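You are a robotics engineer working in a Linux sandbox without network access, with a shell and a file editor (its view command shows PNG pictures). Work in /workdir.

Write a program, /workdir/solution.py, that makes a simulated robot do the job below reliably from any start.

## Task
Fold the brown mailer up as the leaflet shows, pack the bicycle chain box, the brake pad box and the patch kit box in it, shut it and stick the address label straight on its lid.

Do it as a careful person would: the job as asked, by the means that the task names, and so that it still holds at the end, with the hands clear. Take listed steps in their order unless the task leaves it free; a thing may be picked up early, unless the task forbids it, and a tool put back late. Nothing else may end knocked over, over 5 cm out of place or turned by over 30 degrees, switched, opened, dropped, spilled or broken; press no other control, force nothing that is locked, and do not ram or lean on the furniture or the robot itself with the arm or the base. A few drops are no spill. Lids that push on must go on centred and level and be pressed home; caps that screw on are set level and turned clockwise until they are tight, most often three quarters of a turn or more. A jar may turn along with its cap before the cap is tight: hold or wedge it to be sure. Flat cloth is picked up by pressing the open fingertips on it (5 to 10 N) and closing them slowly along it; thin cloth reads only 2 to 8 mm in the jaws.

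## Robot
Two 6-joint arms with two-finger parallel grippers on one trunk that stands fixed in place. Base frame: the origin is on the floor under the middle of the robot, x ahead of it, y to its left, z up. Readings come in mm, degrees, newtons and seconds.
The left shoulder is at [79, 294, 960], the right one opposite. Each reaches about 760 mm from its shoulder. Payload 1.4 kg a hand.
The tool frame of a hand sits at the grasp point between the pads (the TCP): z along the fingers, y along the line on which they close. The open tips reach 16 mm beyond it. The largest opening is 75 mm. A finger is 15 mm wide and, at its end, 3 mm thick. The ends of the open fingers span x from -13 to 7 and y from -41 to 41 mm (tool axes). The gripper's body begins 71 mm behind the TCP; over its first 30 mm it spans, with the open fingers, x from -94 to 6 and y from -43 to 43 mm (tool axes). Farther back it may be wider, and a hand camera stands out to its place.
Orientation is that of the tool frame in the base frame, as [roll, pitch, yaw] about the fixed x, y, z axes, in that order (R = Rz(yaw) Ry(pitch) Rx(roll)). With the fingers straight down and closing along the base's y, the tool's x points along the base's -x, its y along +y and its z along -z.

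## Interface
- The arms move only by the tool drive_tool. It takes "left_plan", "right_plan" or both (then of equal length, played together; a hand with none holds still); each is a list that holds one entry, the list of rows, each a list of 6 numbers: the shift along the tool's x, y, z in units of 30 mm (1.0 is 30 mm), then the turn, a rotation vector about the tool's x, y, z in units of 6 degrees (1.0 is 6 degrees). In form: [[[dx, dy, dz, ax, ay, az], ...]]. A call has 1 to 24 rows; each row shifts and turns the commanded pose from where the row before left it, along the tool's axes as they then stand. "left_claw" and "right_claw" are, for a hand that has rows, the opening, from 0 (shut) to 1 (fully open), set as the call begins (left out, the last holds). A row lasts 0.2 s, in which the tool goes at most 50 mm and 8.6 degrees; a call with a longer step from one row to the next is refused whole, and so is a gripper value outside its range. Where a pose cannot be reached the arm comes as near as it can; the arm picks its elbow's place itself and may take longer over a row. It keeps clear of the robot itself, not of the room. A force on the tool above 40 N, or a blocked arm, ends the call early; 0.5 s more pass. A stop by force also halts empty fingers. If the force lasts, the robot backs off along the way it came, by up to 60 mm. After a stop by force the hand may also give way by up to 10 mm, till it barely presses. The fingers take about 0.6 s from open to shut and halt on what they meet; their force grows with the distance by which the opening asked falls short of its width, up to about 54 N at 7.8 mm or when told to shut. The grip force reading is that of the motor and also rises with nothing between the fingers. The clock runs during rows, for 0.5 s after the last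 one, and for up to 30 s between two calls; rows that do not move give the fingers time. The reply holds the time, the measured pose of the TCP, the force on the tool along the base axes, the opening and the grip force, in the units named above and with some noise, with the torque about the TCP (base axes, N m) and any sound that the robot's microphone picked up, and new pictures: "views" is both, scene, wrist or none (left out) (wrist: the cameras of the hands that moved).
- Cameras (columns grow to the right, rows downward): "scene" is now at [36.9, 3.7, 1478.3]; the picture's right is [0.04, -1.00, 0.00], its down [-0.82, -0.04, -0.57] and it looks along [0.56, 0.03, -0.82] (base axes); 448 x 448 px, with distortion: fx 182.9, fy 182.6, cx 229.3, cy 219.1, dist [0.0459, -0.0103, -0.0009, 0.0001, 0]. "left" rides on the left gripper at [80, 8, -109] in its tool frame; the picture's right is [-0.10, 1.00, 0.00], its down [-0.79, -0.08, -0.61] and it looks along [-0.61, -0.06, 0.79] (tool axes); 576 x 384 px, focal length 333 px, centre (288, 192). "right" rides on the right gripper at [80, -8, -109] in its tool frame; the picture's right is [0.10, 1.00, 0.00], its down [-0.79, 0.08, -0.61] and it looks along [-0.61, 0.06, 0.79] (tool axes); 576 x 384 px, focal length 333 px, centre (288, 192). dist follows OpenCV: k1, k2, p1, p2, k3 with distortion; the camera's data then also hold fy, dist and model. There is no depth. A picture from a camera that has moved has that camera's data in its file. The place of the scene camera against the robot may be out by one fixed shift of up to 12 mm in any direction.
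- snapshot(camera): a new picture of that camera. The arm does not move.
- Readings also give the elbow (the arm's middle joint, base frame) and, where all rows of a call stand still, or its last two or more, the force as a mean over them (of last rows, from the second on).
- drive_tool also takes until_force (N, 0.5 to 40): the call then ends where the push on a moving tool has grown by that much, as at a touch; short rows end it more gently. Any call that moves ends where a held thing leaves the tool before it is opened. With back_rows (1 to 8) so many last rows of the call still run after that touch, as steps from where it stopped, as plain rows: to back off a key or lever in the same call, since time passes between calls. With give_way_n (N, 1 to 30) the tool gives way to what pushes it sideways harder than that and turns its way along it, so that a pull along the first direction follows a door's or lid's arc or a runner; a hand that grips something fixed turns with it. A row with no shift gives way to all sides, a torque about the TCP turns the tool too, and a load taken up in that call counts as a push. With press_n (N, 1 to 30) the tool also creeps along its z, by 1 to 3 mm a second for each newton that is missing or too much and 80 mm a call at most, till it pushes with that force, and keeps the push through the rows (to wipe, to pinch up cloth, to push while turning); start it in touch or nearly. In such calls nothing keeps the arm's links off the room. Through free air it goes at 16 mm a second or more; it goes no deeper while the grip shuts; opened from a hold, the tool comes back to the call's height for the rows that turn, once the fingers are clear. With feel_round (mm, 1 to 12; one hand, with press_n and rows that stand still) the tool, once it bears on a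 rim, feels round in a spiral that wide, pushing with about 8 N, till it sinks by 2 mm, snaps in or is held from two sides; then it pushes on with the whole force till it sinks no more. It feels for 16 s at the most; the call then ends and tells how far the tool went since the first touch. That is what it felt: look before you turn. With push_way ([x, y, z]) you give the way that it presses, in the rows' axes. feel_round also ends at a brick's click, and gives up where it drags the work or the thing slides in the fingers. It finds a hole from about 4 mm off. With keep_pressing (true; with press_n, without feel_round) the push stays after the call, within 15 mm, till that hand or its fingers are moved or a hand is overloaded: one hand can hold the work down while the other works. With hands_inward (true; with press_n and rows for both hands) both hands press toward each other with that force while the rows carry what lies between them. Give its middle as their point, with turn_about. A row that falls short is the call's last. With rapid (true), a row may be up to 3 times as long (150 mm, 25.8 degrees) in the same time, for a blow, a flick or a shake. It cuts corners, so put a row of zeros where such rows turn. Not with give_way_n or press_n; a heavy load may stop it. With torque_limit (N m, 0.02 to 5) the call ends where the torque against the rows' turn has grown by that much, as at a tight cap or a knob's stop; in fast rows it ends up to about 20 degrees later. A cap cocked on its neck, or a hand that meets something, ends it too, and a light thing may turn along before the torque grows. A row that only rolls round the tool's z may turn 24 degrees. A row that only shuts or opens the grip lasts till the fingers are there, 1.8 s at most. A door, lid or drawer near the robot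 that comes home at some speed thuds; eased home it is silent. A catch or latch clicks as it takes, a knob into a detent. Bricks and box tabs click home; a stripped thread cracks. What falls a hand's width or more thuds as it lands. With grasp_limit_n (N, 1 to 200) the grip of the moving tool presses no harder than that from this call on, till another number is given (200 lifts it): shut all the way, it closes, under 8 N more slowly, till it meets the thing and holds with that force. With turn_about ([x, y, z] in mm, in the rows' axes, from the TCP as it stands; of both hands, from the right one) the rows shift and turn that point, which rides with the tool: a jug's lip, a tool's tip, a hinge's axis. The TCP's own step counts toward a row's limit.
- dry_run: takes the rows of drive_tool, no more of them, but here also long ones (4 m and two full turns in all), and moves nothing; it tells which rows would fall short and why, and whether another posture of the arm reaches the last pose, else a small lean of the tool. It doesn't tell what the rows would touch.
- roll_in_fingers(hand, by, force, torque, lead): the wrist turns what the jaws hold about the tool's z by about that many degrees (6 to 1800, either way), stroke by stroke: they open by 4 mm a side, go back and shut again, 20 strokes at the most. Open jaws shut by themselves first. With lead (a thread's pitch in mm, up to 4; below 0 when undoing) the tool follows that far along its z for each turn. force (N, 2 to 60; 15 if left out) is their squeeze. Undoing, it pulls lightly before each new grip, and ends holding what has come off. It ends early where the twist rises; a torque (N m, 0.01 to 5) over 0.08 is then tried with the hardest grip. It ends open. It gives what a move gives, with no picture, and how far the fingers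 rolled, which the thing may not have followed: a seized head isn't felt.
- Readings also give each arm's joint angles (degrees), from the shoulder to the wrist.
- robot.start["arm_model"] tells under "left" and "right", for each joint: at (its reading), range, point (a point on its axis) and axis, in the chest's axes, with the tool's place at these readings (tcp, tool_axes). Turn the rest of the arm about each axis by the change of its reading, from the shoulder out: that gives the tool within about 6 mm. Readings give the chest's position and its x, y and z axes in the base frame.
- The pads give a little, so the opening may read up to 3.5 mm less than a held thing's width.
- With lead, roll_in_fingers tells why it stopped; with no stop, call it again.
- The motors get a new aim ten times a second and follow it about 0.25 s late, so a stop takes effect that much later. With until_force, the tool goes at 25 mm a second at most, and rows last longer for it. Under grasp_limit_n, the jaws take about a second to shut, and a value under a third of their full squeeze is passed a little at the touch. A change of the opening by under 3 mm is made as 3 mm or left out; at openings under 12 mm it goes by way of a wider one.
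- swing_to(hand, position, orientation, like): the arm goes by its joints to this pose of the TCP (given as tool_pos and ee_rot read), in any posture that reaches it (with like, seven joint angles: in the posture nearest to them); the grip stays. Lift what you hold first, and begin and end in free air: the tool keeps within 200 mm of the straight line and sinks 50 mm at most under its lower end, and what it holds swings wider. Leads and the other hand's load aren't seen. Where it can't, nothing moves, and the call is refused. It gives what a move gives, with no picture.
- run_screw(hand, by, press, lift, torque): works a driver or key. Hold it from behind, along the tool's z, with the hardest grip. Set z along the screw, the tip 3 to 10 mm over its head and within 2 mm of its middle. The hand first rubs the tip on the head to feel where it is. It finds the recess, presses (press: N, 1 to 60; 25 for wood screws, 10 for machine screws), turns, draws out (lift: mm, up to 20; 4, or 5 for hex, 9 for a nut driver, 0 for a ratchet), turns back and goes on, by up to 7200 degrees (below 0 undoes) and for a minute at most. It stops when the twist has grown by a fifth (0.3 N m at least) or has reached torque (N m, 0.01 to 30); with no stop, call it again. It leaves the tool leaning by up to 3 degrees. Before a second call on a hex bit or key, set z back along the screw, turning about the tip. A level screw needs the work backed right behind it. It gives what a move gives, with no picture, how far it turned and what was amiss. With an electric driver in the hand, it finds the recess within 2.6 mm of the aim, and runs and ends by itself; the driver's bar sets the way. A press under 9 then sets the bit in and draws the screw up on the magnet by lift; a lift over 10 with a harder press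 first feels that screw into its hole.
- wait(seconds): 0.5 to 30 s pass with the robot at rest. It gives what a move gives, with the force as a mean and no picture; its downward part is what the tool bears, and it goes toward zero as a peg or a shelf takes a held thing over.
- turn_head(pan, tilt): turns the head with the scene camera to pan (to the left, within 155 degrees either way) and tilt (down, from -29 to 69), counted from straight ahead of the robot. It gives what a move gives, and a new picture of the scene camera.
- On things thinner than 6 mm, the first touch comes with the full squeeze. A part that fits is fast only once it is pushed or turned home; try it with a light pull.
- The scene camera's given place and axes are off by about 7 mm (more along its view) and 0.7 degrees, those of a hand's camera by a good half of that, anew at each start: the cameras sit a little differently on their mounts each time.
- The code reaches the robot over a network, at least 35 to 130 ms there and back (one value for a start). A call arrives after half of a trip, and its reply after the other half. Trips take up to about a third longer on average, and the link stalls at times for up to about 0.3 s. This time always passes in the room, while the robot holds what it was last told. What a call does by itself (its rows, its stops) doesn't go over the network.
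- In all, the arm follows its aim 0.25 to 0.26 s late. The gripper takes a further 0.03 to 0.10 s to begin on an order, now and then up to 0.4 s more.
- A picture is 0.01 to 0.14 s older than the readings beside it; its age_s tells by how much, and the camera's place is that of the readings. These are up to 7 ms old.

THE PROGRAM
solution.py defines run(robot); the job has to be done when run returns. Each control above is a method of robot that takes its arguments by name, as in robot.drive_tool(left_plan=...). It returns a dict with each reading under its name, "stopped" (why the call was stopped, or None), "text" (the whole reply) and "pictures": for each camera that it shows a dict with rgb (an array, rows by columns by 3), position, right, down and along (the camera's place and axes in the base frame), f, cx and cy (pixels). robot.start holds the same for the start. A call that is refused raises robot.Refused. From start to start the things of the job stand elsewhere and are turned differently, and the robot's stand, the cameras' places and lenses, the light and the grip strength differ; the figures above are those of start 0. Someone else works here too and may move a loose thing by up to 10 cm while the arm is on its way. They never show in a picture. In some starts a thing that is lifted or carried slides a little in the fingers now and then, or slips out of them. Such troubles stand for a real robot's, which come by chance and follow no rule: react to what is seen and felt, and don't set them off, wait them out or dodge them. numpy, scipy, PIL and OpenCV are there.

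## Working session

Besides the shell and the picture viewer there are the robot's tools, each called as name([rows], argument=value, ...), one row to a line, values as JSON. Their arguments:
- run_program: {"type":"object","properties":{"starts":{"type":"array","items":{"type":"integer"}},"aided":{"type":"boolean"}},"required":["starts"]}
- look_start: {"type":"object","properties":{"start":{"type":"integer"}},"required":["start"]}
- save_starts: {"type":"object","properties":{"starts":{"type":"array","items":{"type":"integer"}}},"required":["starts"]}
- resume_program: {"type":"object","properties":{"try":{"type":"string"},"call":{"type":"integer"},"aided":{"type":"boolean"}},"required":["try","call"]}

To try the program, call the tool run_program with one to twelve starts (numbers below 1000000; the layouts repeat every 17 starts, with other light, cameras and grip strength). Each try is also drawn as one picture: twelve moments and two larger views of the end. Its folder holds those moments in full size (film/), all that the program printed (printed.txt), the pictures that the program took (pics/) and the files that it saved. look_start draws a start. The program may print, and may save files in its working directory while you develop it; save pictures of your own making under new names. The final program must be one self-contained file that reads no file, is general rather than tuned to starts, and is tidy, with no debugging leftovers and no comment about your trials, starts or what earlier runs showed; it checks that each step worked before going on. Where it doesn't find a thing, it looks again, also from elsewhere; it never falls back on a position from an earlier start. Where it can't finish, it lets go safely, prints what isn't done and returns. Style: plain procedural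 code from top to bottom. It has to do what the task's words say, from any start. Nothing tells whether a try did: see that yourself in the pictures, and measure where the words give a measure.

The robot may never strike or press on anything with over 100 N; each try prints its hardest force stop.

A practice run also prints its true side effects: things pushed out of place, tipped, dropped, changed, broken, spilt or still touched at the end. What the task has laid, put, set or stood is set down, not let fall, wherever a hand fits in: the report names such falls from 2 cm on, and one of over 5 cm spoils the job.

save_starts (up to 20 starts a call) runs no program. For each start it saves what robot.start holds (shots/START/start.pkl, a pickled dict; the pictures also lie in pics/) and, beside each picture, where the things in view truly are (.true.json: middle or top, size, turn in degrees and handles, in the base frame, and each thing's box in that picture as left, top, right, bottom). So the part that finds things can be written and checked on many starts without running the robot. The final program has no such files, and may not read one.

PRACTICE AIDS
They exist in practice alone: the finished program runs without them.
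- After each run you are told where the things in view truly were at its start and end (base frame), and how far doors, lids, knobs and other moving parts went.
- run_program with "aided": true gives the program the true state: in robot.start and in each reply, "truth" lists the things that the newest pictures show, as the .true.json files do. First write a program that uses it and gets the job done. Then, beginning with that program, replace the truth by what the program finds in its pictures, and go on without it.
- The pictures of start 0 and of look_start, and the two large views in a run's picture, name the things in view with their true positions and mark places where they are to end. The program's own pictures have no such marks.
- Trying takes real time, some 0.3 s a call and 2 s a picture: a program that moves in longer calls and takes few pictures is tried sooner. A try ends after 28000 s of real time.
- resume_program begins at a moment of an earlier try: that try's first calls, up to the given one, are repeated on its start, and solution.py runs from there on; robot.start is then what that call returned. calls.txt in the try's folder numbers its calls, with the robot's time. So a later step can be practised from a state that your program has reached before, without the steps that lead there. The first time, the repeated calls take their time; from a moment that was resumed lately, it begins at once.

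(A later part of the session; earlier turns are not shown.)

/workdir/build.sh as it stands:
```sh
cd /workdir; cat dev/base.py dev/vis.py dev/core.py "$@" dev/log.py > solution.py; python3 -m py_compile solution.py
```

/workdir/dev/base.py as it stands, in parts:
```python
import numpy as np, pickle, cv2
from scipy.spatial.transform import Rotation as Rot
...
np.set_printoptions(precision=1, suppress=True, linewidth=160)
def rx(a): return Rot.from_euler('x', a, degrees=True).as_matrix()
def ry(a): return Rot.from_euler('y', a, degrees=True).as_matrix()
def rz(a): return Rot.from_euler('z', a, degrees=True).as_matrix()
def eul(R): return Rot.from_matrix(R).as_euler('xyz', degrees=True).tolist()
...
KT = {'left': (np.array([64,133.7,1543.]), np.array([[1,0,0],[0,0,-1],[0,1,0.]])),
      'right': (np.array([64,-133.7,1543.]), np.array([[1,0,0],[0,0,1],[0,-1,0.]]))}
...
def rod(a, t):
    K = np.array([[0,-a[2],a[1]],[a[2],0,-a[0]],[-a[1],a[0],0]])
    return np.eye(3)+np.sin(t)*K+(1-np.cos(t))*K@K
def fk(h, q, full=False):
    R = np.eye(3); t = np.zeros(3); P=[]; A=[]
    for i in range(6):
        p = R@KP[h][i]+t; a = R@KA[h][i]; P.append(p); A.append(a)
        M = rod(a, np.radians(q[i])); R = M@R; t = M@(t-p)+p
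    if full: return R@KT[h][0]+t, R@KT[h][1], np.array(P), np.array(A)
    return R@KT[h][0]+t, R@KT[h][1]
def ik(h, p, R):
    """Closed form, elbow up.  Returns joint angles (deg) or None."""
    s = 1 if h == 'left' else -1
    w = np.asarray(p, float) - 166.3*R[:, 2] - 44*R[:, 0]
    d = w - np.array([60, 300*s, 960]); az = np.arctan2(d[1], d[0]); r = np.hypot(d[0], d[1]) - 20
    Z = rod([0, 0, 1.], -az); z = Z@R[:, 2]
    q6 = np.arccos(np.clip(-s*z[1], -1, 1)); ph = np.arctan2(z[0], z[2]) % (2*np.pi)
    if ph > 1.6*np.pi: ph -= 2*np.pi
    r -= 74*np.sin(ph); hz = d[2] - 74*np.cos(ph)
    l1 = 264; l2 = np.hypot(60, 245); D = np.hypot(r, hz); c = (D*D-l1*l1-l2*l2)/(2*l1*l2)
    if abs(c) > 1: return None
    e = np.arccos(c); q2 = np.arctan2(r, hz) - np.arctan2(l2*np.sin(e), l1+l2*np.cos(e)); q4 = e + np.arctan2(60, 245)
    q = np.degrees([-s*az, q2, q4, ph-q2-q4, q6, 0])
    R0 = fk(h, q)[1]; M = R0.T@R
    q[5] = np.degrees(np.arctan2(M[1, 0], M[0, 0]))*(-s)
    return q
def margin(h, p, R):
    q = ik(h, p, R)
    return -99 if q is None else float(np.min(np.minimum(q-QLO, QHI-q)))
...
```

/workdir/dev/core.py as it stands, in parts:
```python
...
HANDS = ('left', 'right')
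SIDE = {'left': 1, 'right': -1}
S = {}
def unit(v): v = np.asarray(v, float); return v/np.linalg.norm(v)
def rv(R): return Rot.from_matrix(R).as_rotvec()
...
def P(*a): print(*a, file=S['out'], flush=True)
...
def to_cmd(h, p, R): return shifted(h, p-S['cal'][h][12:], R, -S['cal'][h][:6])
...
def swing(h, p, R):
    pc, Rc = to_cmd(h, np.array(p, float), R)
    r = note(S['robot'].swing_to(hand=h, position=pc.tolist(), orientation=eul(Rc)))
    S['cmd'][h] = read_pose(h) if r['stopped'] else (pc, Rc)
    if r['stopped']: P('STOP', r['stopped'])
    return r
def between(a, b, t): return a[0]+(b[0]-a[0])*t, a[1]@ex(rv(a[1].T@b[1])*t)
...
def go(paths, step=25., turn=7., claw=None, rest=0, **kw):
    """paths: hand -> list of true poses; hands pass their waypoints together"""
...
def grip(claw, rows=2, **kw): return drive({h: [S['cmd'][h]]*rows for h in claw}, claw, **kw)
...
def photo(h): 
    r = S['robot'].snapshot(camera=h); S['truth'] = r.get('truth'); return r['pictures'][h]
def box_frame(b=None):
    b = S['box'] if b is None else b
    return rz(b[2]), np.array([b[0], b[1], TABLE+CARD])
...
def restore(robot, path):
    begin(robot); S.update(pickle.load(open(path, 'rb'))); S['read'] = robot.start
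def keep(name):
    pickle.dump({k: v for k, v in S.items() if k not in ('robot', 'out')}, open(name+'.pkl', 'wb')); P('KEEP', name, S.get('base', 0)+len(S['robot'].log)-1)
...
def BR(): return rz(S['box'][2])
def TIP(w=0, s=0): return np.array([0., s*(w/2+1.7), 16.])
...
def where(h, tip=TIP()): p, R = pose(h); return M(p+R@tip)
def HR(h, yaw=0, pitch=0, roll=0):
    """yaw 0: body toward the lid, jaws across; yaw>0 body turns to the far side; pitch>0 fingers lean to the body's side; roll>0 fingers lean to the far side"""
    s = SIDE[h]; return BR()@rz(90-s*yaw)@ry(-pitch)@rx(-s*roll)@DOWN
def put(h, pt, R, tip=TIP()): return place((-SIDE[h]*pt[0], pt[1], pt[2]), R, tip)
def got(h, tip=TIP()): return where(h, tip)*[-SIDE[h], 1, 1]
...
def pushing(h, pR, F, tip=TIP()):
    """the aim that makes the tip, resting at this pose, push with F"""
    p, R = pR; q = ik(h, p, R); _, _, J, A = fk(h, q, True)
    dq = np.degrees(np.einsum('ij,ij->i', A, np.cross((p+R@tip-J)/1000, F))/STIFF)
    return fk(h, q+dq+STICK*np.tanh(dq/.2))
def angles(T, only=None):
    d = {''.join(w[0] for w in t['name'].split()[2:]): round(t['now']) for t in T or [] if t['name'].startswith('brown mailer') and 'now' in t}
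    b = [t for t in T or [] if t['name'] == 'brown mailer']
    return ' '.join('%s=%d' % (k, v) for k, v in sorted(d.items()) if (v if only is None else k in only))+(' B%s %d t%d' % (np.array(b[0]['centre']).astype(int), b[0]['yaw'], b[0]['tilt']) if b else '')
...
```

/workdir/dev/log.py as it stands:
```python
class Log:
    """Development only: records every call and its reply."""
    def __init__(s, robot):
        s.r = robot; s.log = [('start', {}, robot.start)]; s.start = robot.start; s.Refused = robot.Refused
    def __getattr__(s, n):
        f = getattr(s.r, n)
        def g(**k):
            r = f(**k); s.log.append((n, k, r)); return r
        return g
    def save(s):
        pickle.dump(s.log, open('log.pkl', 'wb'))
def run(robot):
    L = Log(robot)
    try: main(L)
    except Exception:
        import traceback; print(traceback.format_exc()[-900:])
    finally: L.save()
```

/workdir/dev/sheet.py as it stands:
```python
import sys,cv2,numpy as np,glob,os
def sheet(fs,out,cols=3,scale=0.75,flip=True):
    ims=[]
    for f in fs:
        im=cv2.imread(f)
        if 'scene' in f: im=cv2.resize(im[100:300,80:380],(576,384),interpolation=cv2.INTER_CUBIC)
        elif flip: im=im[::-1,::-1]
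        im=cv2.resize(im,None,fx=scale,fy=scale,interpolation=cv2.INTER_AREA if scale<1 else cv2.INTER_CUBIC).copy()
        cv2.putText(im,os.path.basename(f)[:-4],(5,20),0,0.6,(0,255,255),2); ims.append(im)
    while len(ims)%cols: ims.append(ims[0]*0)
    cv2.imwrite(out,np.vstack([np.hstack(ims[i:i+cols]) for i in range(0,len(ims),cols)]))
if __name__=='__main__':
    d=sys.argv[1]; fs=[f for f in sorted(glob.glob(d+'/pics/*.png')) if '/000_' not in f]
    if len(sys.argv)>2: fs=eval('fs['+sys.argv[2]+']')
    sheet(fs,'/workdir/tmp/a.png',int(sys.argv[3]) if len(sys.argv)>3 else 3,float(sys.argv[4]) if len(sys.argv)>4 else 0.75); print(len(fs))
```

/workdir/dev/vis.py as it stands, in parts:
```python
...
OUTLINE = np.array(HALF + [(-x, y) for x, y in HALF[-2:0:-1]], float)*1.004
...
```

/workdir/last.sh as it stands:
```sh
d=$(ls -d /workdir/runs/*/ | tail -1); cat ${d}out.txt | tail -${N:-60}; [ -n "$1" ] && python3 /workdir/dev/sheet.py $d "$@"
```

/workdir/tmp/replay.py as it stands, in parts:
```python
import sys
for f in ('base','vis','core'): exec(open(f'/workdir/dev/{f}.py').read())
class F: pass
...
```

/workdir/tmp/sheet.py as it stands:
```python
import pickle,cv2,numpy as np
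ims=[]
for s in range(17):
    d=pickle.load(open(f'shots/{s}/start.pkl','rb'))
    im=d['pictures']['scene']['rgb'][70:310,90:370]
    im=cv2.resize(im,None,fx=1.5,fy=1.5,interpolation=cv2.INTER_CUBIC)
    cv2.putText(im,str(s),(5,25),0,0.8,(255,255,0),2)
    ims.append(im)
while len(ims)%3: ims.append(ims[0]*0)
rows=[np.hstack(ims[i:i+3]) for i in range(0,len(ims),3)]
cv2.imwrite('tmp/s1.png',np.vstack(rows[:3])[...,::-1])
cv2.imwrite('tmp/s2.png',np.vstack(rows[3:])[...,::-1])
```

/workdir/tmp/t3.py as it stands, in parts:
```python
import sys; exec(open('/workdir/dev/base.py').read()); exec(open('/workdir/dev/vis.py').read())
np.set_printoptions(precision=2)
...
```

View /workdir/tmp/a.png

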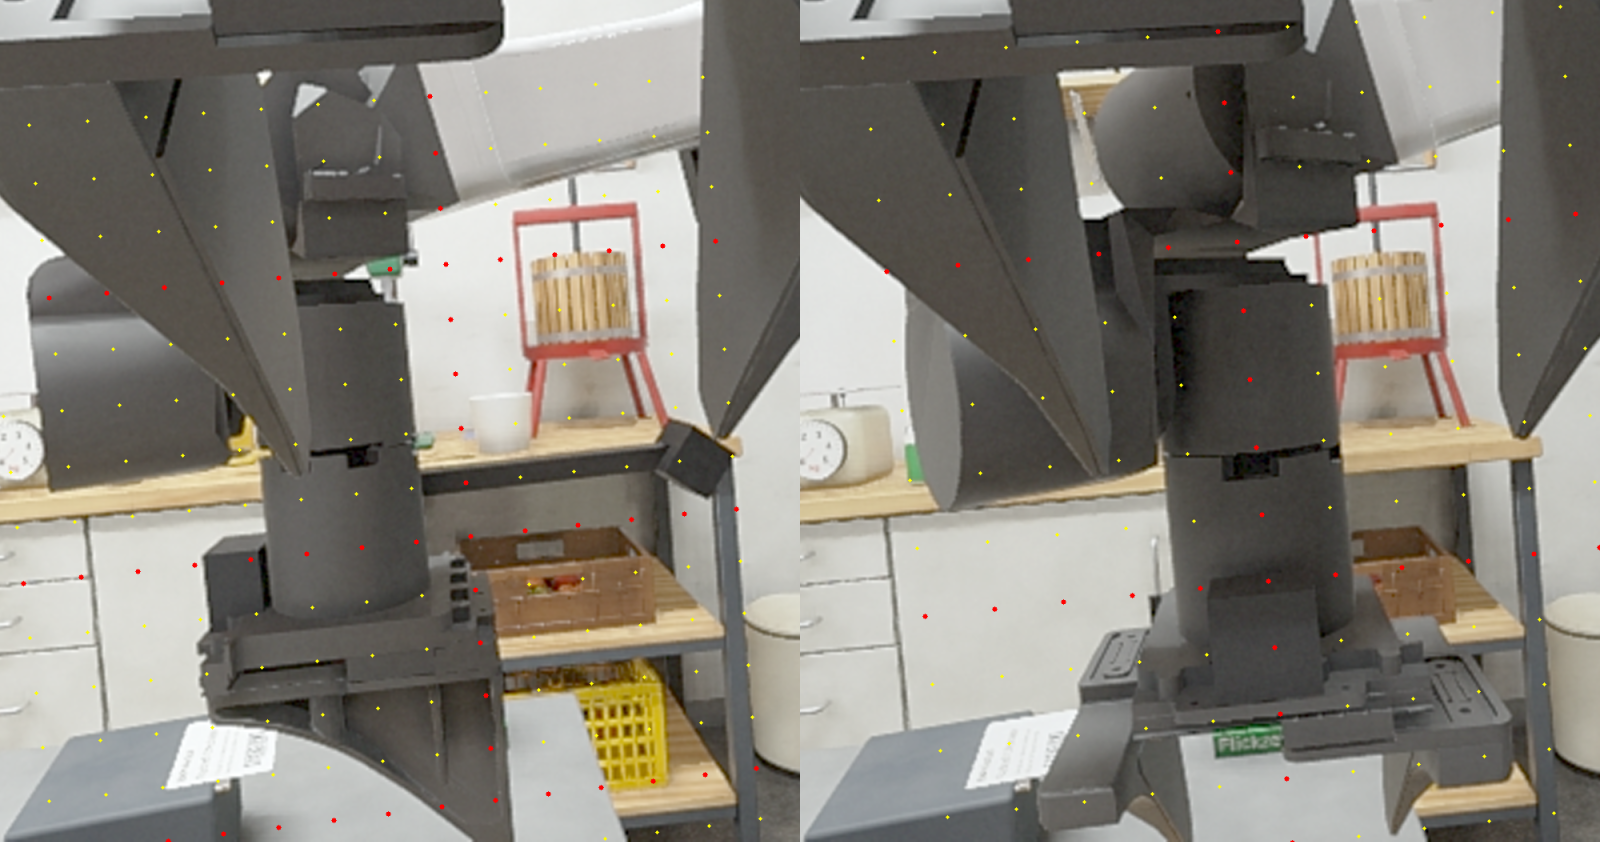

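```bash
cd /workdir
cat > dev/mailer.py <<'E'
def mirror(poly): return [(-x, y) for x, y in poly[::-1]]
def both(poly): return poly+mirror(poly)
PANELS = {'base': (None, None, None, both([(88.4, -49.2), (88.4, 49.2)])),
          'fw': ('base', (0, -49.2), (-1, 0), both([(0.1, -93.8), (5, -95.2), (8.7, -99), (10, -104), (85, -104), (85, -49.2)])),
          'bw': ('base', (0, 49.2), (1, 0), both([(85, 49.2), (85, 104)])),
          'l': ('bw', (0, 104), (1, 0), both([(80, 104), (77, 107), (77, 199)])),
          'tf': ('l', (0, 199), (1, 0), both([(72.8, 199), (72.8, 226), (70.3, 236), (63.3, 244.3), (50, 248.2)]))}
for k, s in (('r', 1), ('l', -1)):
    for name, parent, x, poly in [('fe', 'fw', 85, [(85, -102), (104.4, -101.2), (130, -86), (130, -56.2), (127.5, -52.7), (85, -52.7)]),
                                  ('be', 'bw', 85, [(85, 52.7), (127.5, 52.7), (130, 56.2), (130, 86), (104.4, 101.2), (85, 102)]),
                                  ('lw', 'l', 77, [(77, 107), (80.3, 107), (90.9, 110.1), (102.2, 117.5), (113.8, 132.1), (123.3, 147.6), (123.3, 176.5), (77, 192)]),
                                  ('ow', 'base', 88.4, [(88.4, -50.7), (143.6, -50.7), (143.6, 50.7), (88.4, 50.7)]),
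                                  ('wt', k+'ow', 143.6, [(143.6, -46.7), (150.3, -46.5), (150.3, 46.5), (143.6, 46.7)]),
                                  ('iw', k+'wt', 150.3, [(150.3, -46.5), (203.8, -44), (203.8, 44), (150.3, 46.5)])]:
        PANELS[k+name] = (parent, (s*x, 0), (0, -s), poly if s > 0 else mirror(poly))
def frames(ang):
    """panel -> (R, t) that take flat coordinates (z from the card's middle) to the mailer's frame"""
    F = {'base': (np.eye(3), np.array([0, 0, 1.5]))}
    for name, (parent, pt, axis, poly) in PANELS.items():
        if parent:
            R = rod([axis[0], axis[1], 0], np.radians(ang.get(name, 0))); c = np.array([pt[0], pt[1], 0.]); Rp, tp = F[parent]
            F[name] = (Rp@R, Rp@(c-R@c)+tp)
    return F
E
cat > dev/plan.py <<'E'
import sys
for f in ('base','vis','core','mailer'): exec(open(f'/workdir/dev/{f}.py').read())
S['box']=np.array([430.,0,-90]); S['cal']={h:np.zeros(15) for h in HANDS}; S['out']=sys.stdout
def _finger():
    out=[]
    for z in np.r_[np.arange(16,-42,-3.),-42,-52,-62]:
        x0=np.interp(-z,[-16,0,20,33,42],[-6,-19,-47,-70,-95]); t=np.interp(-z,[-16,42,62],[3,22,25])
        for x in np.linspace(x0,7,max(3,int((7-x0)/5))): out+=[(x,0,z),(x,t,z)]
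        for y in np.linspace(0,t,4)[1:-1]: out+=[(x0,y,z),(7,y,z)]
    return np.array(out)
FING=_finger()
BODY=np.array([(x,y,z) for x in np.linspace(-95,8,11) for y in np.linspace(-43,43,9) for z in (-62,-76,-90) if z==-62 or abs(y)==43 or x in(-95,8)])
def hand_pts(h,p,R,w):
    """points, radii, labels in the world"""
    L=[FING*[1,s,1]+[0,s*w/2,0] for s in(-1,1)]+[BODY,np.array([(-44,0,z) for z in range(-100,-200,-15)]),np.array([(86,8*SIDE[h],-118)])]
    pts=[p+a@R.T for a in L]; rad=[0,0,0,29,17]; lab=['f-','f+','body','cyl','cam']
    q=ik(h,p,R)
    if q is not None:
        _,_,J,A=fk(h,q,True); d=unit(np.cross(J[4]-J[3],A[3])); d=d*np.sign(d@(J[3]-J[2])) if 0 else -A[4]*(1 if h=='left' else -1)*-1
        d=A[4]*np.sign(A[4]@np.cross(J[4]-J[3],A[3]))
        t=np.linspace(0,1,8)[:,None]
        pts+=[J[4]+d*np.array([[45],[60],[78]]),J[3]+(J[4]-J[3])*t[:4],J[2]+(J[3]-J[2])*t,J[1]+(J[2]-J[1])*t]; rad+=[36,38,38,45]; lab+=['m5','m4','fore','upper']
    return np.vstack(pts),np.repeat(rad,[len(a) for a in pts]).astype(float),np.repeat(lab,[len(a) for a in pts])
def poly_dist(P,poly):
    poly=np.array(poly,float); a=poly; b=np.roll(poly,-1,0); e=b-a; d=P[:,None,:2]-a
    t=np.clip((d*e).sum(2)/((e*e).sum(1)+1e-9),0,1); dist=np.linalg.norm(d-t[...,None]*e,axis=2).min(1)
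    ins=((((a[:,1]>P[:,None,1])!=(b[:,1]>P[:,None,1]))&(P[:,None,0]<a[:,0]+e[:,0]*d[...,1]/(e[:,1]+1e-12))).sum(1)%2)==1
    return np.hypot(np.where(ins,0,dist),P[:,2])
def clear(h,pR,w,ang,tip=12,show=3,skip=()):
    """smallest distances from the hand (without the last `tip` mm of the fingers) to table and panels"""
    pts,rad,lab=hand_pts(h,*pR,w); loc=(pts-pR[0])@pR[1]; m=loc[:,2]<=16-tip
    Rm,tm=box_frame(); Q=((pts-tm)@Rm+[0,0,CARD])[m]; rad,lab=rad[m],lab[m]; out=[]
    d=Q[:,2]-rad; out.append((d.min(),'table',lab[d.argmin()]))
    for n,(R,t) in frames(ang).items():
        if n in skip: continue
        d=poly_dist((Q-t)@R,PANELS[n][3])-1.5-rad; out.append((d.min(),n,lab[d.argmin()]))
    out.sort(); return out if show is None else ' '.join('%s/%s %.0f'%(b,c,a) for a,b,c in out[:show])
from scipy.spatial.distance import cdist
def gap2(A,wa,B,wb):
    a,ra,la=hand_pts('left',*A,wa); b,rb,lb=hand_pts('right',*B,wb); D=cdist(a,b)-ra[:,None]-rb; i,j=np.unravel_index(D.argmin(),D.shape)
    return round(D[i,j]),la[i]+'/'+lb[j]
E
cat > tmp/t9.py <<'E'
exec(open('/workdir/dev/plan.py').read())
S['box']=np.array([452.4,-22.6,-94.7]); h='left'; t=TIP(75,-1)
p,R=put(h,(0,0,0),HR(h)); pts,rad,lab=hand_pts(h,p,R,0); print(p,pts[lab=='m5']); p,R=put('right',(0,0,0),HR('right')); pts,rad,lab=hand_pts('right',p,R,0); print(pts[lab=='m5'])
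H=put('right',(0,38,4),HR('right',45,20,35)); Hc=pushing('right',H,[0,0,-20]); print(clear('right',H,0,{}))
for y in(-49,-43,-37): A=put(h,(45,y,45),HR(h,90,0,-8),t); print(y,gap2(A,75,H,0),gap2(A,75,Hc,0))
H=put('right',(0,66,2),HR('right',30,25,25)); Hc=pushing('right',H,[0,0,-22]); print(clear('right',H,0,{}))
for z in(0,4,17): A=put(h,(45,-104,z),HR(h,90,0,-5),t); Ac=pushing(h,A,BR()@[1.4,7,0.5],t); print(z,gap2(A,75,H,0),gap2(Ac,75,H,0),gap2(Ac,75,Hc,0))
E
python3 tmp/t9.py
```

```text
[452.4 -22.6 766. ] []
[[534.4  -2.3 932.3]
 [547.1   5.7 932.3]
 [562.3  15.3 932.3]]
base/f- 4 table/f- 7 bw/f- 7
-49 (-7, 'm5/fore') (15, 'm5/fore')
-43 (-10, 'm5/fore') (15, 'm5/fore')
-37 (-13, 'm5/fore') (16, 'f+/m4')
bw/f- 3 table/f- 6 base/f+ 10
0 (22, 'm5/m4') (0, 'm5/fore') (5, 'm5/fore')
4 (21, 'm5/m4') (-1, 'm5/fore') (6, 'm5/fore')
17 (14, 'm5/fore') (-4, 'm5/fore') (11, 'f+/m4')
```

```bash
cd /workdir && cat > dev/e10.py <<'E'
def main(robot):
    restore(robot,'/workdir/tmp/cal2.pkl')
    rng=np.random.default_rng(0); D=[]
    for k in range(8):
        while True:
            H=put('right',(rng.uniform(0,70),rng.uniform(-40,60),rng.uniform(90,130)),HR('right',rng.uniform(-30,100),rng.uniform(0,20),rng.uniform(0,45)))
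            if margin('right',*H)>5: break
        swing('right',*H); grip({'right':0 if k%2 else 75},3)
        for j in range(6):
            while True:
                R=HR('left',rng.uniform(-30,100),rng.uniform(0,20),rng.uniform(-10,45)); y=rng.uniform(-110,40); z=rng.uniform(80,150)
                A,B=put('left',(170,y,z),R),put('left',(-30,y,z),R)
                if min(margin('left',*A),margin('left',*B))>3: break
            p,R0=S['cmd']['left']; rows=[]
            for p1,R1 in [to_cmd('left',*between(A,B,i/22)) for i in range(23)]:
                rows.append(np.r_[R0.T@(p1-p)/30, np.degrees(rv(R0.T@R1))/6].tolist()); p,R0=p1,R1
            r=robot.dry_run(left_plan=[rows]); D.append((A,B,H,0 if k%2 else 75,r['text'],S['cmd']['right']))
            if k==0 and j<2: P({a:b for a,b in r.items() if a not in('truth',)})
    S['D']=D; keep('dry')
E
sh build.sh dev/e10.py
```

```text
(no output)
```

resume_program(try="009_start2", call=28)

```text
start 2: the program ran to its end; ended at 58 s after 64 calls; force stops 0; side effects: none; picture: runs/015_start2/film.png
truly, at the start (base frame, mm): brown mailer middle [465.0, -18.0, 751.0], turned -94.0 degrees; bicycle chain box middle [426.0, 272.0, 760.0], turned 103.0 degrees; brown mailer inside top [469.0, -19.0, 753.0], turned -94.0 degrees; patch kit box middle [453.0, -437.0, 760.0], turned 0.0 degrees; address label middle [599.0, -314.0, 826.0], turned -80.0 degrees; brown mailer right front ear middle [382.0, -118.0, 751.0], turned to -0.0 degrees (shut 90.0, open 0.0); brown mailer right inner wall middle [452.0, -195.0, 751.0], turned to -0.0 degrees (shut 90.0, open 0.0); brown mailer right wall top middle [454.0, -165.0, 751.0], turned to -0.0 degrees (shut 90.0, open 0.0);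 brown mailer left front ear middle [398.0, 93.0, 751.0], turned to -0.0 degrees (shut 90.0, open 0.0); brown mailer right outer wall middle [456.0, -134.0, 751.0], turned to -0.0 degrees (shut 90.0, open 0.0); brown mailer front wall middle [389.0, -13.0, 751.0], turned to 0.0 degrees (shut 90.0, open 0.0); brown mailer left outer wall middle [474.0, 97.0, 751.0], turned to -0.0 degrees (shut 90.0, open 0.0); brown mailer left wall top middle [476.0, 128.0, 751.0], turned to -0.0 degrees (shut 90.0, open 0.0); brown mailer left inner wall middle [478.0, 158.0, 751.0], turned to -0.0 degrees (shut 90.0, open 0.0); brown mailer right back ear middle [532.0, -130.0, 751.0], turned to 0.0 degrees (shut 90.0, open 0.0); brown mailer left back ear middle [548.0, 82.0, 751.0], turned to 0.0 degrees (shut 90.0, open 0.0)
truly, at the end (base frame, mm): brown mailer middle [465.0, -18.0, 751.0], turned -94.0 degrees; bicycle chain box middle [426.0, 272.0, 760.0], turned 103.0 degrees; brown mailer inside top [469.0, -19.0, 753.0], turned -94.0 degrees; brake pad box middle [596.0, 279.0, 759.0], turned 172.0 degrees; patch kit box middle [453.0, -437.0, 760.0], turned 0.0 degrees; brown mailer back wall middle [542.0, -24.0, 751.0], turned to -0.0 degrees (shut 90.0, open 0.0); brown mailer right back ear middle [532.0, -130.0, 751.0], turned to 0.0 degrees (shut 90.0, open 0.0); brown mailer right outer wall middle [456.0, -134.0, 751.0], turned to -0.0 degrees (shut 90.0, open 0.0); brown mailer right wall top middle [454.0, -165.0, 751.0], turned to -0.0 degrees (shut 90.0, open 0.0); brown mailer front wall middle [389.0, -13.0, 751.0], turned to 0.0 degrees (shut 90.0, open 0.0); brown mailer right front ear middle [382.0, -118.0, 751.0], turned to -0.0 degrees (shut 90.0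, open 0.0); brown mailer right lid wing middle [609.0, -126.0, 751.0], turned to 0.0 degrees (shut 90.0, open 0.0); brown mailer lid middle [616.0, -30.0, 751.0], turned to -0.0 degrees (shut 90.0, open 0.0); brown mailer right inner wall middle [452.0, -195.0, 751.0], turned to -0.0 degrees (shut 90.0, open 0.0); brown mailer left back ear middle [548.0, 82.0, 751.0], turned to 0.0 degrees (shut 90.0, open 0.0); brown mailer left outer wall middle [474.0, 97.0, 751.0], turned to -0.0 degrees (shut 90.0, open 0.0)
truly, parts that move: brown mailer right front ear turns from 90 (shut) to 0 (open) degrees: -0 at the start, -0 to -0 on the way, -0 at the end; brown mailer right inner wall turns from 90 (shut) to 0 (open) degrees: -0 at the start, -0 to -0 on the way, -0 at the end; brown mailer right wall top turns from 90 (shut) to 0 (open) degrees: -0 at the start, -0 to -0 on the way, -0 at the end; brown mailer left front ear turns from 90 (shut) to 0 (open) degrees: -0 at the start, -0 to -0 on the way, -0 at the end; brown mailer right outer wall turns from 90 (shut) to 0 (open) degrees: -0 at the start, -0 to -0 on the way, -0 at the end; brown mailer front wall turns from 90 (shut) to 0 (open) degrees: 0 at the start, 0 to 0 on the way, 0 at the end; brown mailer left outer wall turns from 90 (shut) to 0 (open) degrees: -0 at the start, -0 to -0 on the way, -0 at the end; brown mailer left wall top turns from 90 (shut) to 0 (open) degrees: -0 at the start, -0 to -0 on the way, -0 at the end
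```

```bash
cd /workdir && sh last.sh | cut -c1-900
```

```text
{'stopped': None, 'text': 'every row is in reach', 'every row is in reach': '', 'pictures': {}}
{'stopped': None, 'text': 'every row is in reach', 'every row is in reach': '', 'pictures': {}}
KEEP dry 92
```

```bash
cd /workdir && cat > tmp/t9.py <<'E'
exec(open('/workdir/dev/plan.py').read())
import re
St=pickle.load(open('/workdir/runs/015_start2/dry.pkl','rb')); S['box']=St['box']; S['cal']=St['cal']; n=0
for A,B,H,w,text,Hc in St['D']:
    if 'every row' in text: k=None
    else:
        k=int(re.search(r'row (\d+)',text).group(1))
        if n<2: print(text[:400]); n+=1
    cm=lambda i: to_cmd('left',*between(A,B,i/22))
    if k is None: print('   ok',min(gap2(cm(i),75,Hc,w) for i in range(0,23,2)),end=';')
    elif k>1: print('\n',k,'other arm' in text,gap2(cm(k-2),75,Hc,w),gap2(cm(k-1),75,Hc,w),end=';')
E
python3 tmp/t9.py
```

```text
   ok (-26, 'cyl/f+');   ok (1, 'f-/f+');   ok (0, 'f-/f+');   ok (1, 'f-/f+');   ok (0, 'f-/body');left hand would fall short: row 20, 21, 22, 23 (row 20: the arm would meet the other arm; short by 12.0 mm and 0.0 degrees; no clear posture reaches the last pose from here; it does with the tool turned by [-14.0, 1.0, -5.0] degrees about the base axes)

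 20 True (-12, 'm5/m5') (-22, 'm5/m5');left hand would fall short: row 18, 19, 20, 21, 22, 23 (row 18: the arm would meet the other arm; short by 7.0 mm and 0.0 degrees; no clear posture reaches the last pose from here; it does with the tool turned by [-28.0, -7.0, -7.0] degrees about the base axes)

 18 True (-18, 'm5/m5') (-26, 'm5/m5');
 21 True (-10, 'body/cam') (-6, 'body/cam');
 17 True (-7, 'f-/cyl') (-13, 'f-/cyl');   ok (0, 'f-/f+');
 18 True (-12, 'm5/m5') (-18, 'm5/m5');
 14 True (-5, 'body/cam') (-10, 'm5/m4');   ok (-2, 'f-/cyl');   ok (20, 'f-/cam');
 17 True (-1, 'm5/cyl') (-10, 'm5/cyl');
 19 True (-13, 'm5/m5') (-19, 'm5/m5');   ok (1, 'f-/body');
 19 True (3, 'm5/m5') (-1, 'm5/m5');
 13 True (-17, 'f+/cyl') (-26, 'f+/cyl');
 20 True (-11, 'm5/body') (-14, 'm5/body');
 23 True (-11, 'f-/cyl') (-18, 'f-/cyl');   ok (-4, 'm5/fore');
 16 True (-14, 'f-/cyl') (-22, 'f-/cyl');
 21 True (-11, 'm5/m5') (-19, 'm5/m5');   ok (21, 'f+/f+');   ok (1, 'f-/f+');   ok (0, 'f-/f+');   ok (-5, 'cyl/f+');   ok (-11, 'cyl/f+');
 22 True (-13, 'm5/fore') (-22, 'm5/fore');
 16 True (-18, 'm5/m5') (-26, 'm5/m5');
 16 True (-5, 'm5/m5') (-13, 'm5/m5');
 13 True (3, 'm5/m4') (-7, 'm5/m4');
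 11 True (-1, 'm5/m4') (-10, 'm5/m4');
 12 True (-8, 'm5/m5') (-14, 'm5/m5');
 20 True (-7, 'm5/m5') (-16, 'm5/m5');   ok (1, 'f-/f+');
 23 True (-21, 'cyl/f+') (-21, 'cyl/body');   ok (18, 'f-/f+');   ok (1, 'f-/body');   ok (1, 'f-/body');   ok (0, 'f-/f+');
 21 True (-4, 'm5/cyl') (-13, 'm5/cyl');   ok (-14, 'f-/cyl');   ok (-24, 'm5/fore');
 22 True (-17, 'm5/fore') (-25, 'm5/fore');
 14 True (-6, 'm5/cyl') (-11, 'm5/cyl');   ok (3, 'f-/body');
```

```bash
cd /workdir
cat > tmp/lay.py <<'E'
exec(open('/workdir/dev/plan.py').read())
import json
def things(s):
    d={}
    for c in('left','right','scene'):
        for t in json.load(open(f'/workdir/shots/{s}/pics/000_{c}.true.json'))['things']: d[t['name']]=t
    return d
if __name__=='__main__':
  ims=[]
  for s in range(17):
    T=things(s); im=np.full((230,420,3),255,np.uint8); px=lambda P:np.c_[230-np.array(P)[:,1]*.4,(800-np.array(P)[:,0])*.4].astype(np.int32)
    def rect(c,sz,yaw,col): cv2.polylines(im,[px((np.array([[-1,-1],[1,-1],[1,1],[-1,1]])*np.array(sz[:2])/2)@rz(yaw)[:2,:2].T+c[:2])],True,col,1)
    for x in(300,400,500,600,700): cv2.line(im,*map(tuple,px([[x,600],[x,-500]]).tolist()),(225,225,225))
    for y in range(-400,501,100): cv2.line(im,*map(tuple,px([[230,y],[800,y]]).tolist()),(150,150,150) if y==0 else (225,225,225))
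    m=T['brown mailer']; cv2.polylines(im,[px(OUTLINE@rz(m['yaw'])[:2,:2].T+m['centre'][:2])],True,(0,100,200),1)
    for n,col in(('bicycle chain box',(255,0,0)),('brake pad box',(0,0,255)),('patch kit box',(0,160,0)),('address label',(0,0,0))):
        if n in T: t=T[n]; rect(np.array(t['centre']),t['size'],t['yaw'],col)
    if 'address label' in T: t=T['address label']; rect(np.array(t['centre'])+rz(t['yaw'])@[0,53,0],[120,118],t['yaw'],(90,90,90))
    cv2.putText(im,str(s),(3,18),0,.6,(0,0,0),2); cv2.rectangle(im,(0,0),(419,229),(0,0,0)); ims.append(im)
  ims+=[ims[0]*0]*3; cv2.imwrite('/workdir/tmp/a.png',np.vstack([np.hstack(ims[i:i+4]) for i in range(0,20,4)]))
E
python3 tmp/lay.py
```

```text
(no output)
```

View /workdir/tmp/a.png

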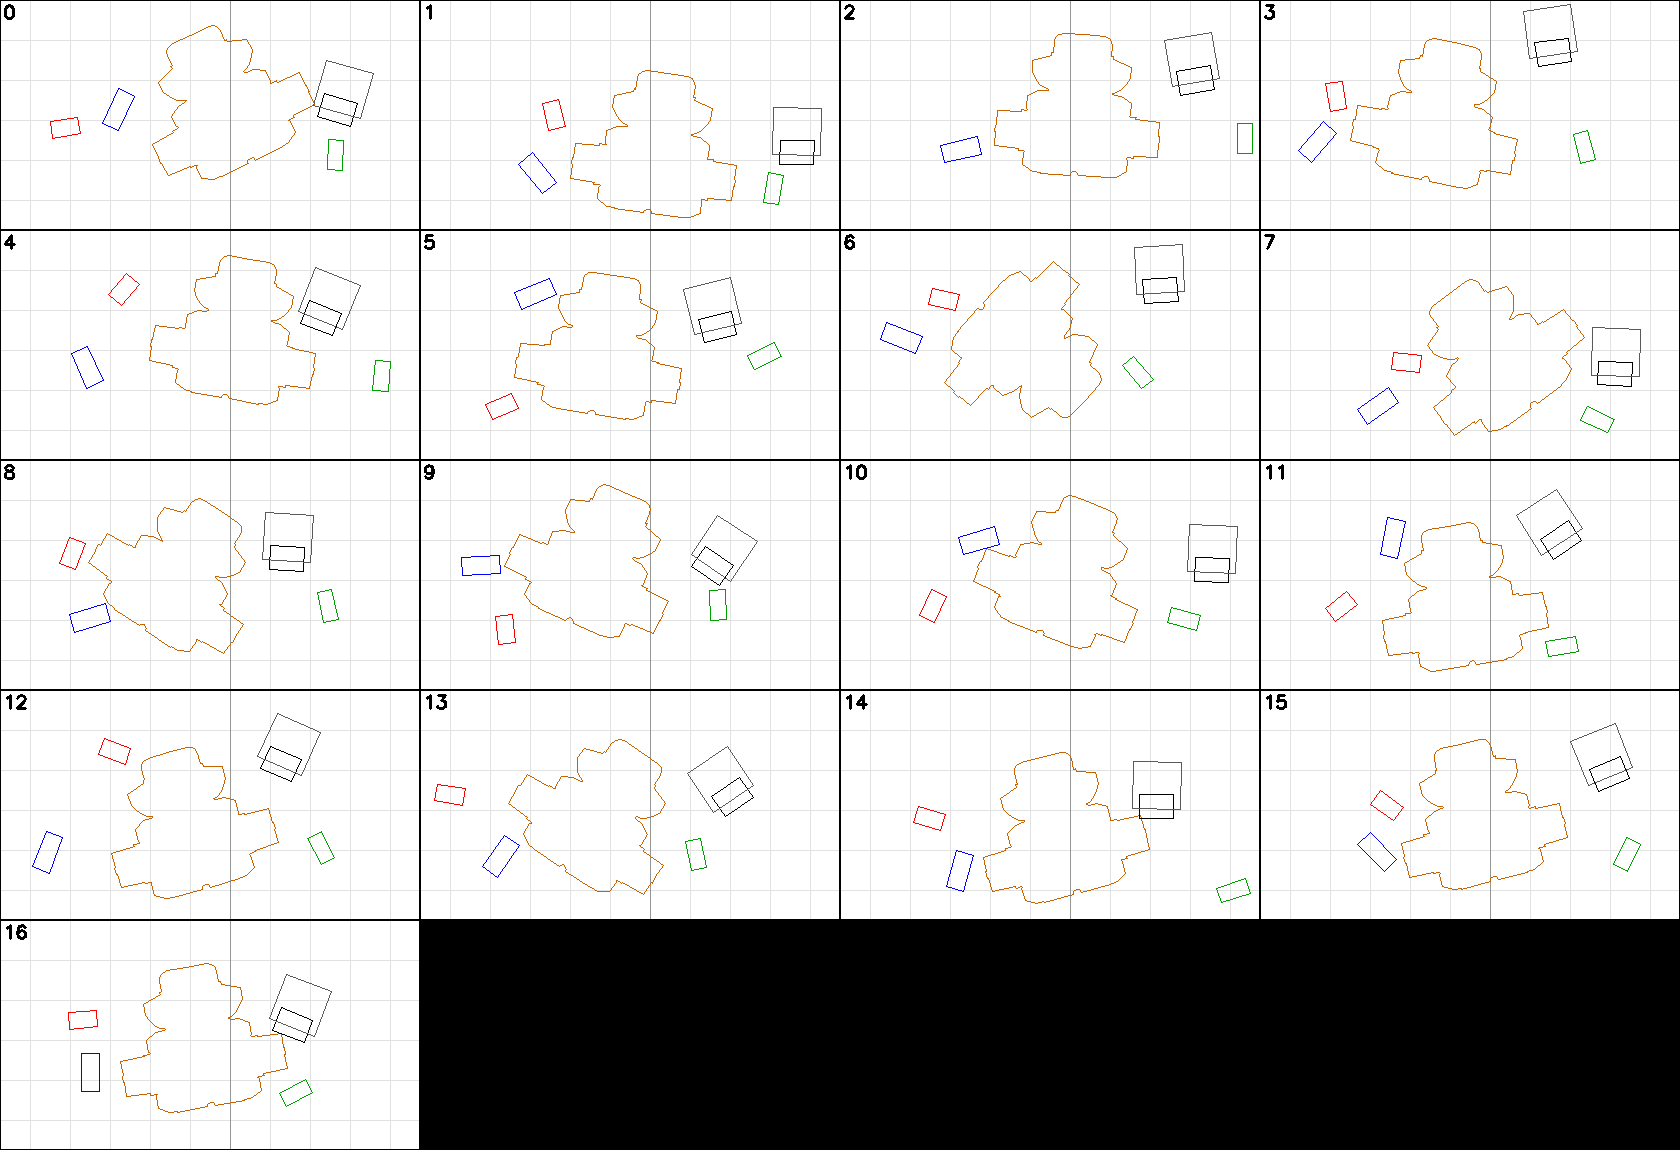

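```bash
cd /workdir && cat >> dev/plan.py <<'E'
import itertools
BOXES=[np.array([425.,20,-90]),np.array([425.,70,-90])]
def reach(h,p,R):
    """joint margin, and mm left before the arm is straight"""
    q=ik(h,p,R)
    return -99 if q is None else min(margin(h,p,R),(q[2]-14)/2)
def on(panel,ang,pt,side=0):
    """mailer coordinates of a flat point of a panel; side +1 = inner (upper) face"""
    R,t=frames(ang)[panel]; return R@np.array([pt[0],pt[1],side*1.5])+t
def search(h,items,w=0,tip=None,yaws=range(-75,151,15),pitches=range(-30,61,10),rolls=range(-45,61,15),others=(),n=5,cap=12,trim=12,skip=()):
    """items: (point in mirrored coords, angles); others: functions giving (pose,width) of the other hand"""
    tip=TIP() if tip is None else tip; out=[]
    for o in itertools.product(yaws,pitches,rolls):
        m=99
        for b in BOXES:
            S['box']=b; R=HR(h,*o); m=min([m]+[reach(h,*put(h,pt,R,tip)) for pt,a in items])
        if m<4: continue
        c=99;g=99; S['box']=BOXES[0]; R=HR(h,*o)
        for pt,a in items:
            r=clear(h,put(h,pt,R,tip),w,a,trim,None,skip)[0]
            if r[0]<c: c,cw=r[0],r[1]+'/'+r[2]
            if c<-1: break
        if c<-1: continue
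        for b in BOXES:
            S['box']=b; R=HR(h,*o)
            for f in others:
                for pt,a in items[::max(1,len(items)-1)]:
                    A=(put(h,pt,R,tip),w); B=f(); g=min(g,gap2(*A,*B)[0] if h=='left' else gap2(*B,*A)[0])
        out.append((min(c,cap)+min(m,15)/5+min(g-10,30)/4*(1 if g>10 else 4),o,round(m),round(c,1),cw,g))
    out.sort(reverse=True); S['box']=BOXES[0]
    for r in out[:n]: print('  ',r[1:])
E
cat > tmp/t9.py <<'E'
exec(open('/workdir/dev/plan.py').read())
t=TIP(75,-1)
def wk(y,z,N):
    def f():
        A=put('left',(68,y,z),HR('left',90,0,-5),t); return pushing('left',A,BR()@[.2*N,N,0],t),75
    return f
print('trick holder')
for u in(0,15,30): print(u); search('right',[((u,75,3),{})],others=[wk(-104,0,7),wk(-85,75,7)],n=3,yaws=range(-45,91,15),pitches=range(0,31,10),rolls=range(15,61,10))
print('front holder')
for u,y in((0,20),(20,20),(40,0)): print(u,y); search('right',[((u,y,3),{})],others=[wk(-104,0,13),wk(-30,45,3)],n=3,yaws=range(-45,91,15),pitches=range(0,31,10),rolls=range(15,61,10))
print('back wall')
for fx,fy in((100,135),(108,150)):
  it=[]
  for a in(20,50,80,106):
    ang=dict(fw=90,bw=a,l=5,llw=8); p=on('llw',ang,(-fx,fy),-3); it.append(((-p[0],p[1],p[2]),ang))
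  search('left',it)
E
time python3 tmp/t9.py
```

```text
trick holder
0
   ((0, 0, 45), 18, np.float64(5.0), 'bw/f-', 44)
   ((0, 0, 35), 10, np.float64(7.2), 'bw/f-', 29)
   ((0, 10, 35), 23, np.float64(5.9), 'bw/f-', 26)
15
   ((0, 0, 35), 13, np.float64(7.2), 'bw/f-', 44)
   ((0, 0, 45), 20, np.float64(5.0), 'bw/f-', 45)
   ((-15, 0, 45), 32, np.float64(5.0), 'bw/f-', 36)
30
   ((0, 0, 35), 16, np.float64(7.2), 'bw/f-', 44)
   ((-15, 0, 35), 27, np.float64(7.2), 'bw/f-', 33)
   ((0, 0, 45), 21, np.float64(5.0), 'bw/f-', 48)
front holder
0 20
   ((-15, 0, 55), 43, np.float64(2.1), 'base/f-', 26)
   ((15, 0, 55), 21, np.float64(2.1), 'base/f-', 24)
   ((0, 0, 55), 35, np.float64(2.1), 'base/f-', 24)
20 20
   ((-15, 0, 55), 45, np.float64(2.1), 'base/f-', 37)
   ((15, 0, 55), 22, np.float64(2.1), 'base/f-', 35)
   ((0, 0, 55), 36, np.float64(2.1), 'base/f-', 35)
40 0
   ((0, 0, 45), 38, np.float64(5.0), 'base/f-', 33)
   ((-15, 0, 45), 46, np.float64(5.0), 'base/f-', 32)
   ((15, 0, 55), 29, np.float64(2.1), 'base/f-', 43)
back wall
   ((75, 50, 15), 6, np.float64(-0.9), 'llw/f+', 99)
real	1m18.820s
user	1m10.857s
sys	0m7.963s
```

```bash
cd /workdir && python3 - <<'E'
b=open('dev/base.py').read()
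b=b.replace("""def rx(a): return Rot.from_euler('x', a, degrees=True).as_matrix()
def ry(a): return Rot.from_euler('y', a, degrees=True).as_matrix()
def rz(a): return Rot.from_euler('z', a, degrees=True).as_matrix()""","""def cs(a): a = math.radians(a); return math.cos(a), math.sin(a)
def rx(a): c, s = cs(a); return np.array([[1, 0, 0], [0, c, -s], [0, s, c]])
def ry(a): c, s = cs(a); return np.array([[c, 0, s], [0, 1, 0], [-s, 0, c]])
def rz(a): c, s = cs(a); return np.array([[c, -s, 0], [s, c, 0], [0, 0, 1]])""").replace("import numpy as np, pickle, cv2","import numpy as np, pickle, cv2, math")
b=b.replace("""    R0 = fk(h, q)[1]; M = R0.T@R
""","""    R0 = rz(math.degrees(az))@ry(math.degrees(ph))@rx(-s*q[4])@KT[h][1]; M = R0.T@R
""")
open('dev/base.py','w').write(b)
E
cat > tmp/t9.py <<'E'
exec(open('/workdir/dev/plan.py').read())
for h in HANDS:
    q=np.array([20,30,80,40,70,25.]); print(ik(h,*fk(h,q)))
for a in(25,35,50,80,106):
 for fx,fy in((104,135),):
    ang=dict(fw=90,bw=a,l=5,llw=8); p=on('llw',ang,(-fx,fy),-2.5); print(a,p)
    search('left',[((-p[0],p[1],p[2]),ang)],n=3,trim=8)
E
time python3 tmp/t9.py | sed 's/np.float64//g'
```

```text
[20. 30. 80. 40. 70. 25.]
[20. 30. 80. 40. 70. 25.]
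25 [-104.3  125.7   40.2]
   ((75, 0, -30), 32, (3.6), 'llw/f+', 99)
   ((60, 10, -30), 32, (3.6), 'llw/f-', 99)
   ((90, -10, -30), 35, (3.6), 'llw/f-', 99)
35 [-104.3  117.8   52.9]
   ((-60, 30, 30), 46, (3.6), 'llw/f+', 99)
   ((-15, 40, 0), 40, (3.4), 'llw/f-', 99)
   ((-30, 40, 15), 44, (3.3), 'llw/f+', 99)
50 [-104.3  102.2   68.9]
   ((45, 40, -45), 49, (3.4), 'llw/f-', 99)
   ((30, 50, -30), 51, (3.4), 'llw/f+', 99)
   ((105, -30, -45), 18, (3.3), 'llw/f+', 99)
80 [-104.3   61.4   86.4]
   ((-75, 60, 60), 19, (1.2), 'llw/f-', 99)
   ((-15, -10, 60), 28, (0.6), 'llw/f-', 99)
   ((0, 0, 60), 26, (0.2), 'llw/f+', 99)
106 [-104.3   22.9   83.1]
   ((90, 20, 15), 13, (2.9), 'llw/f-', 99)
   ((90, 30, 15), 14, (2.6), 'llw/f-', 99)
   ((90, 40, 15), 14, (1.9), 'llw/f-', 99)
real	0m50.172s
user	0m48.673s
sys	0m1.583s
```

```bash
cd /workdir && cat >> dev/core.py <<'E'
def hold(h, pt, o, force=20., up=50):
    R = HR(h, *o); hp = put(h, pt, R)
    go({h: [put(h, (pt[0], pt[1], pt[2]+up), R)]}, claw={h: 0})
    go({h: [put(h, (pt[0], pt[1], pt[2]+8), R), hp, pushing(h, hp, [0, 0, -force])]}, step=8, rest=1); S['held', h] = (pt, R)
def unhold(h, up=50):
    pt, R = S['held', h]; go({h: [put(h, pt, R), put(h, (pt[0], pt[1], pt[2]+up), R)]}, step=12)
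def retruth(cam):
    photo(cam); b = [t for t in S['truth'] if t['name'] == 'brown mailer']
    if b: S['box'] = np.array([b[0]['centre'][0], b[0]['centre'][1], b[0]['yaw']])+S['gauge']
    P('box', S['box'], angles(S['truth']))
E
cat > dev/e11.py <<'E'
def main(robot):
    restore(robot,'/workdir/tmp/cal2.pkl'); S['gauge']=S['box']-[465,-18,-94]
    swing('right',*put('right',(15,75,60),HR('right',0,0,40))); hold('right',(15,75,3),(0,0,40),22)
    P(got('right'),S['read']['right_wrist_force'])
    h='left'; t=TIP(75,-1); X=68
    def st(n): photo(h); P(n,got(h,t),np.array(S['read']['left_wrist_force']),angles(S['truth']))
    R=HR(h,90,0,-5)
    swing(h,*put(h,(X,-110,50),R,t))
    go({h:[put(h,(X,-108,30),R,t)]},claw={h:75}); d=put(h,(X,-107,0),R,t)
    go({h:[put(h,(X,-107,6),R,t),pushing(h,d,[0,0,-1.5],t)]},step=8,rest=2)
    def arc(a,r): return put(h,(X,49.2-r*np.cos(np.radians(a)),r*np.sin(np.radians(a))),R,t)
    def ps(a,N,T): c,s=np.cos(np.radians(a)),np.sin(np.radians(a)); return pushing(h,arc(a,155),BR()@[.2*N,N*c+T*s,-N*s+T*c],t)
    go({h:[ps(0,7,-1.5)]},step=5,rest=2); st('in')
    go({h:[ps(0,7,0),ps(8,7,1.5)]},step=3,rest=2); st('8')
    go({h:[ps(16,7,1.5),ps(24,7,1.5)]},step=3,rest=2); st('24')
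    go({h:[ps(32,7,1.5),ps(40,7,1.5)]},step=3,rest=2); st('40')
    go({h:[ps(50,7,1.5)]},step=3,rest=2); st('50')
    go({h:[arc(47,170)]},step=10); st('out')
    unhold('right'); st('free'); go({'right':[put('right',(150,60,110),HR('right',0,0,40))]})
    go({h:[arc(50,140)]+[arc(a,140) for a in (40,30,20,10,3)]},step=6); st('down')
    go({h:[put(h,(X,-100,70),R,t)]}); retruth(h); keep('tipped')
    hold('right',(30,10,3),(0,0,45),28); retruth(h)
    go({h:[put(h,(X,-108,30),R,t)]}); d=put(h,(X,-107,0),R,t)
    go({h:[put(h,(X,-107,6),R,t),pushing(h,d,[0,0,-1.5],t)]},step=8,rest=2)
    def arc(a,r): return put(h,(X,-49.2-r*np.cos(np.radians(a)),r*np.sin(np.radians(a))),R,t)
    def ps(a,N,T): c,s=np.cos(np.radians(a)),np.sin(np.radians(a)); return pushing(h,arc(a,56.5),BR()@[.2*N,N*c+T*s,-N*s+T*c],t)
    go({h:[ps(0,12,-1.5)]},step=5,rest=2); st('in')
    go({h:[ps(0,12,0),ps(15,12,4)]},step=3,rest=2); st('15')
    go({h:[ps(30,12,4)]},step=3,rest=2); st('30')
    go({h:[ps(45,12,4)]},step=3,rest=2); st('45')
    go({h:[arc(40,68)]},step=15); st('out')
    keep('front')
E
sh build.sh dev/e11.py
```

```text
(no output)
```

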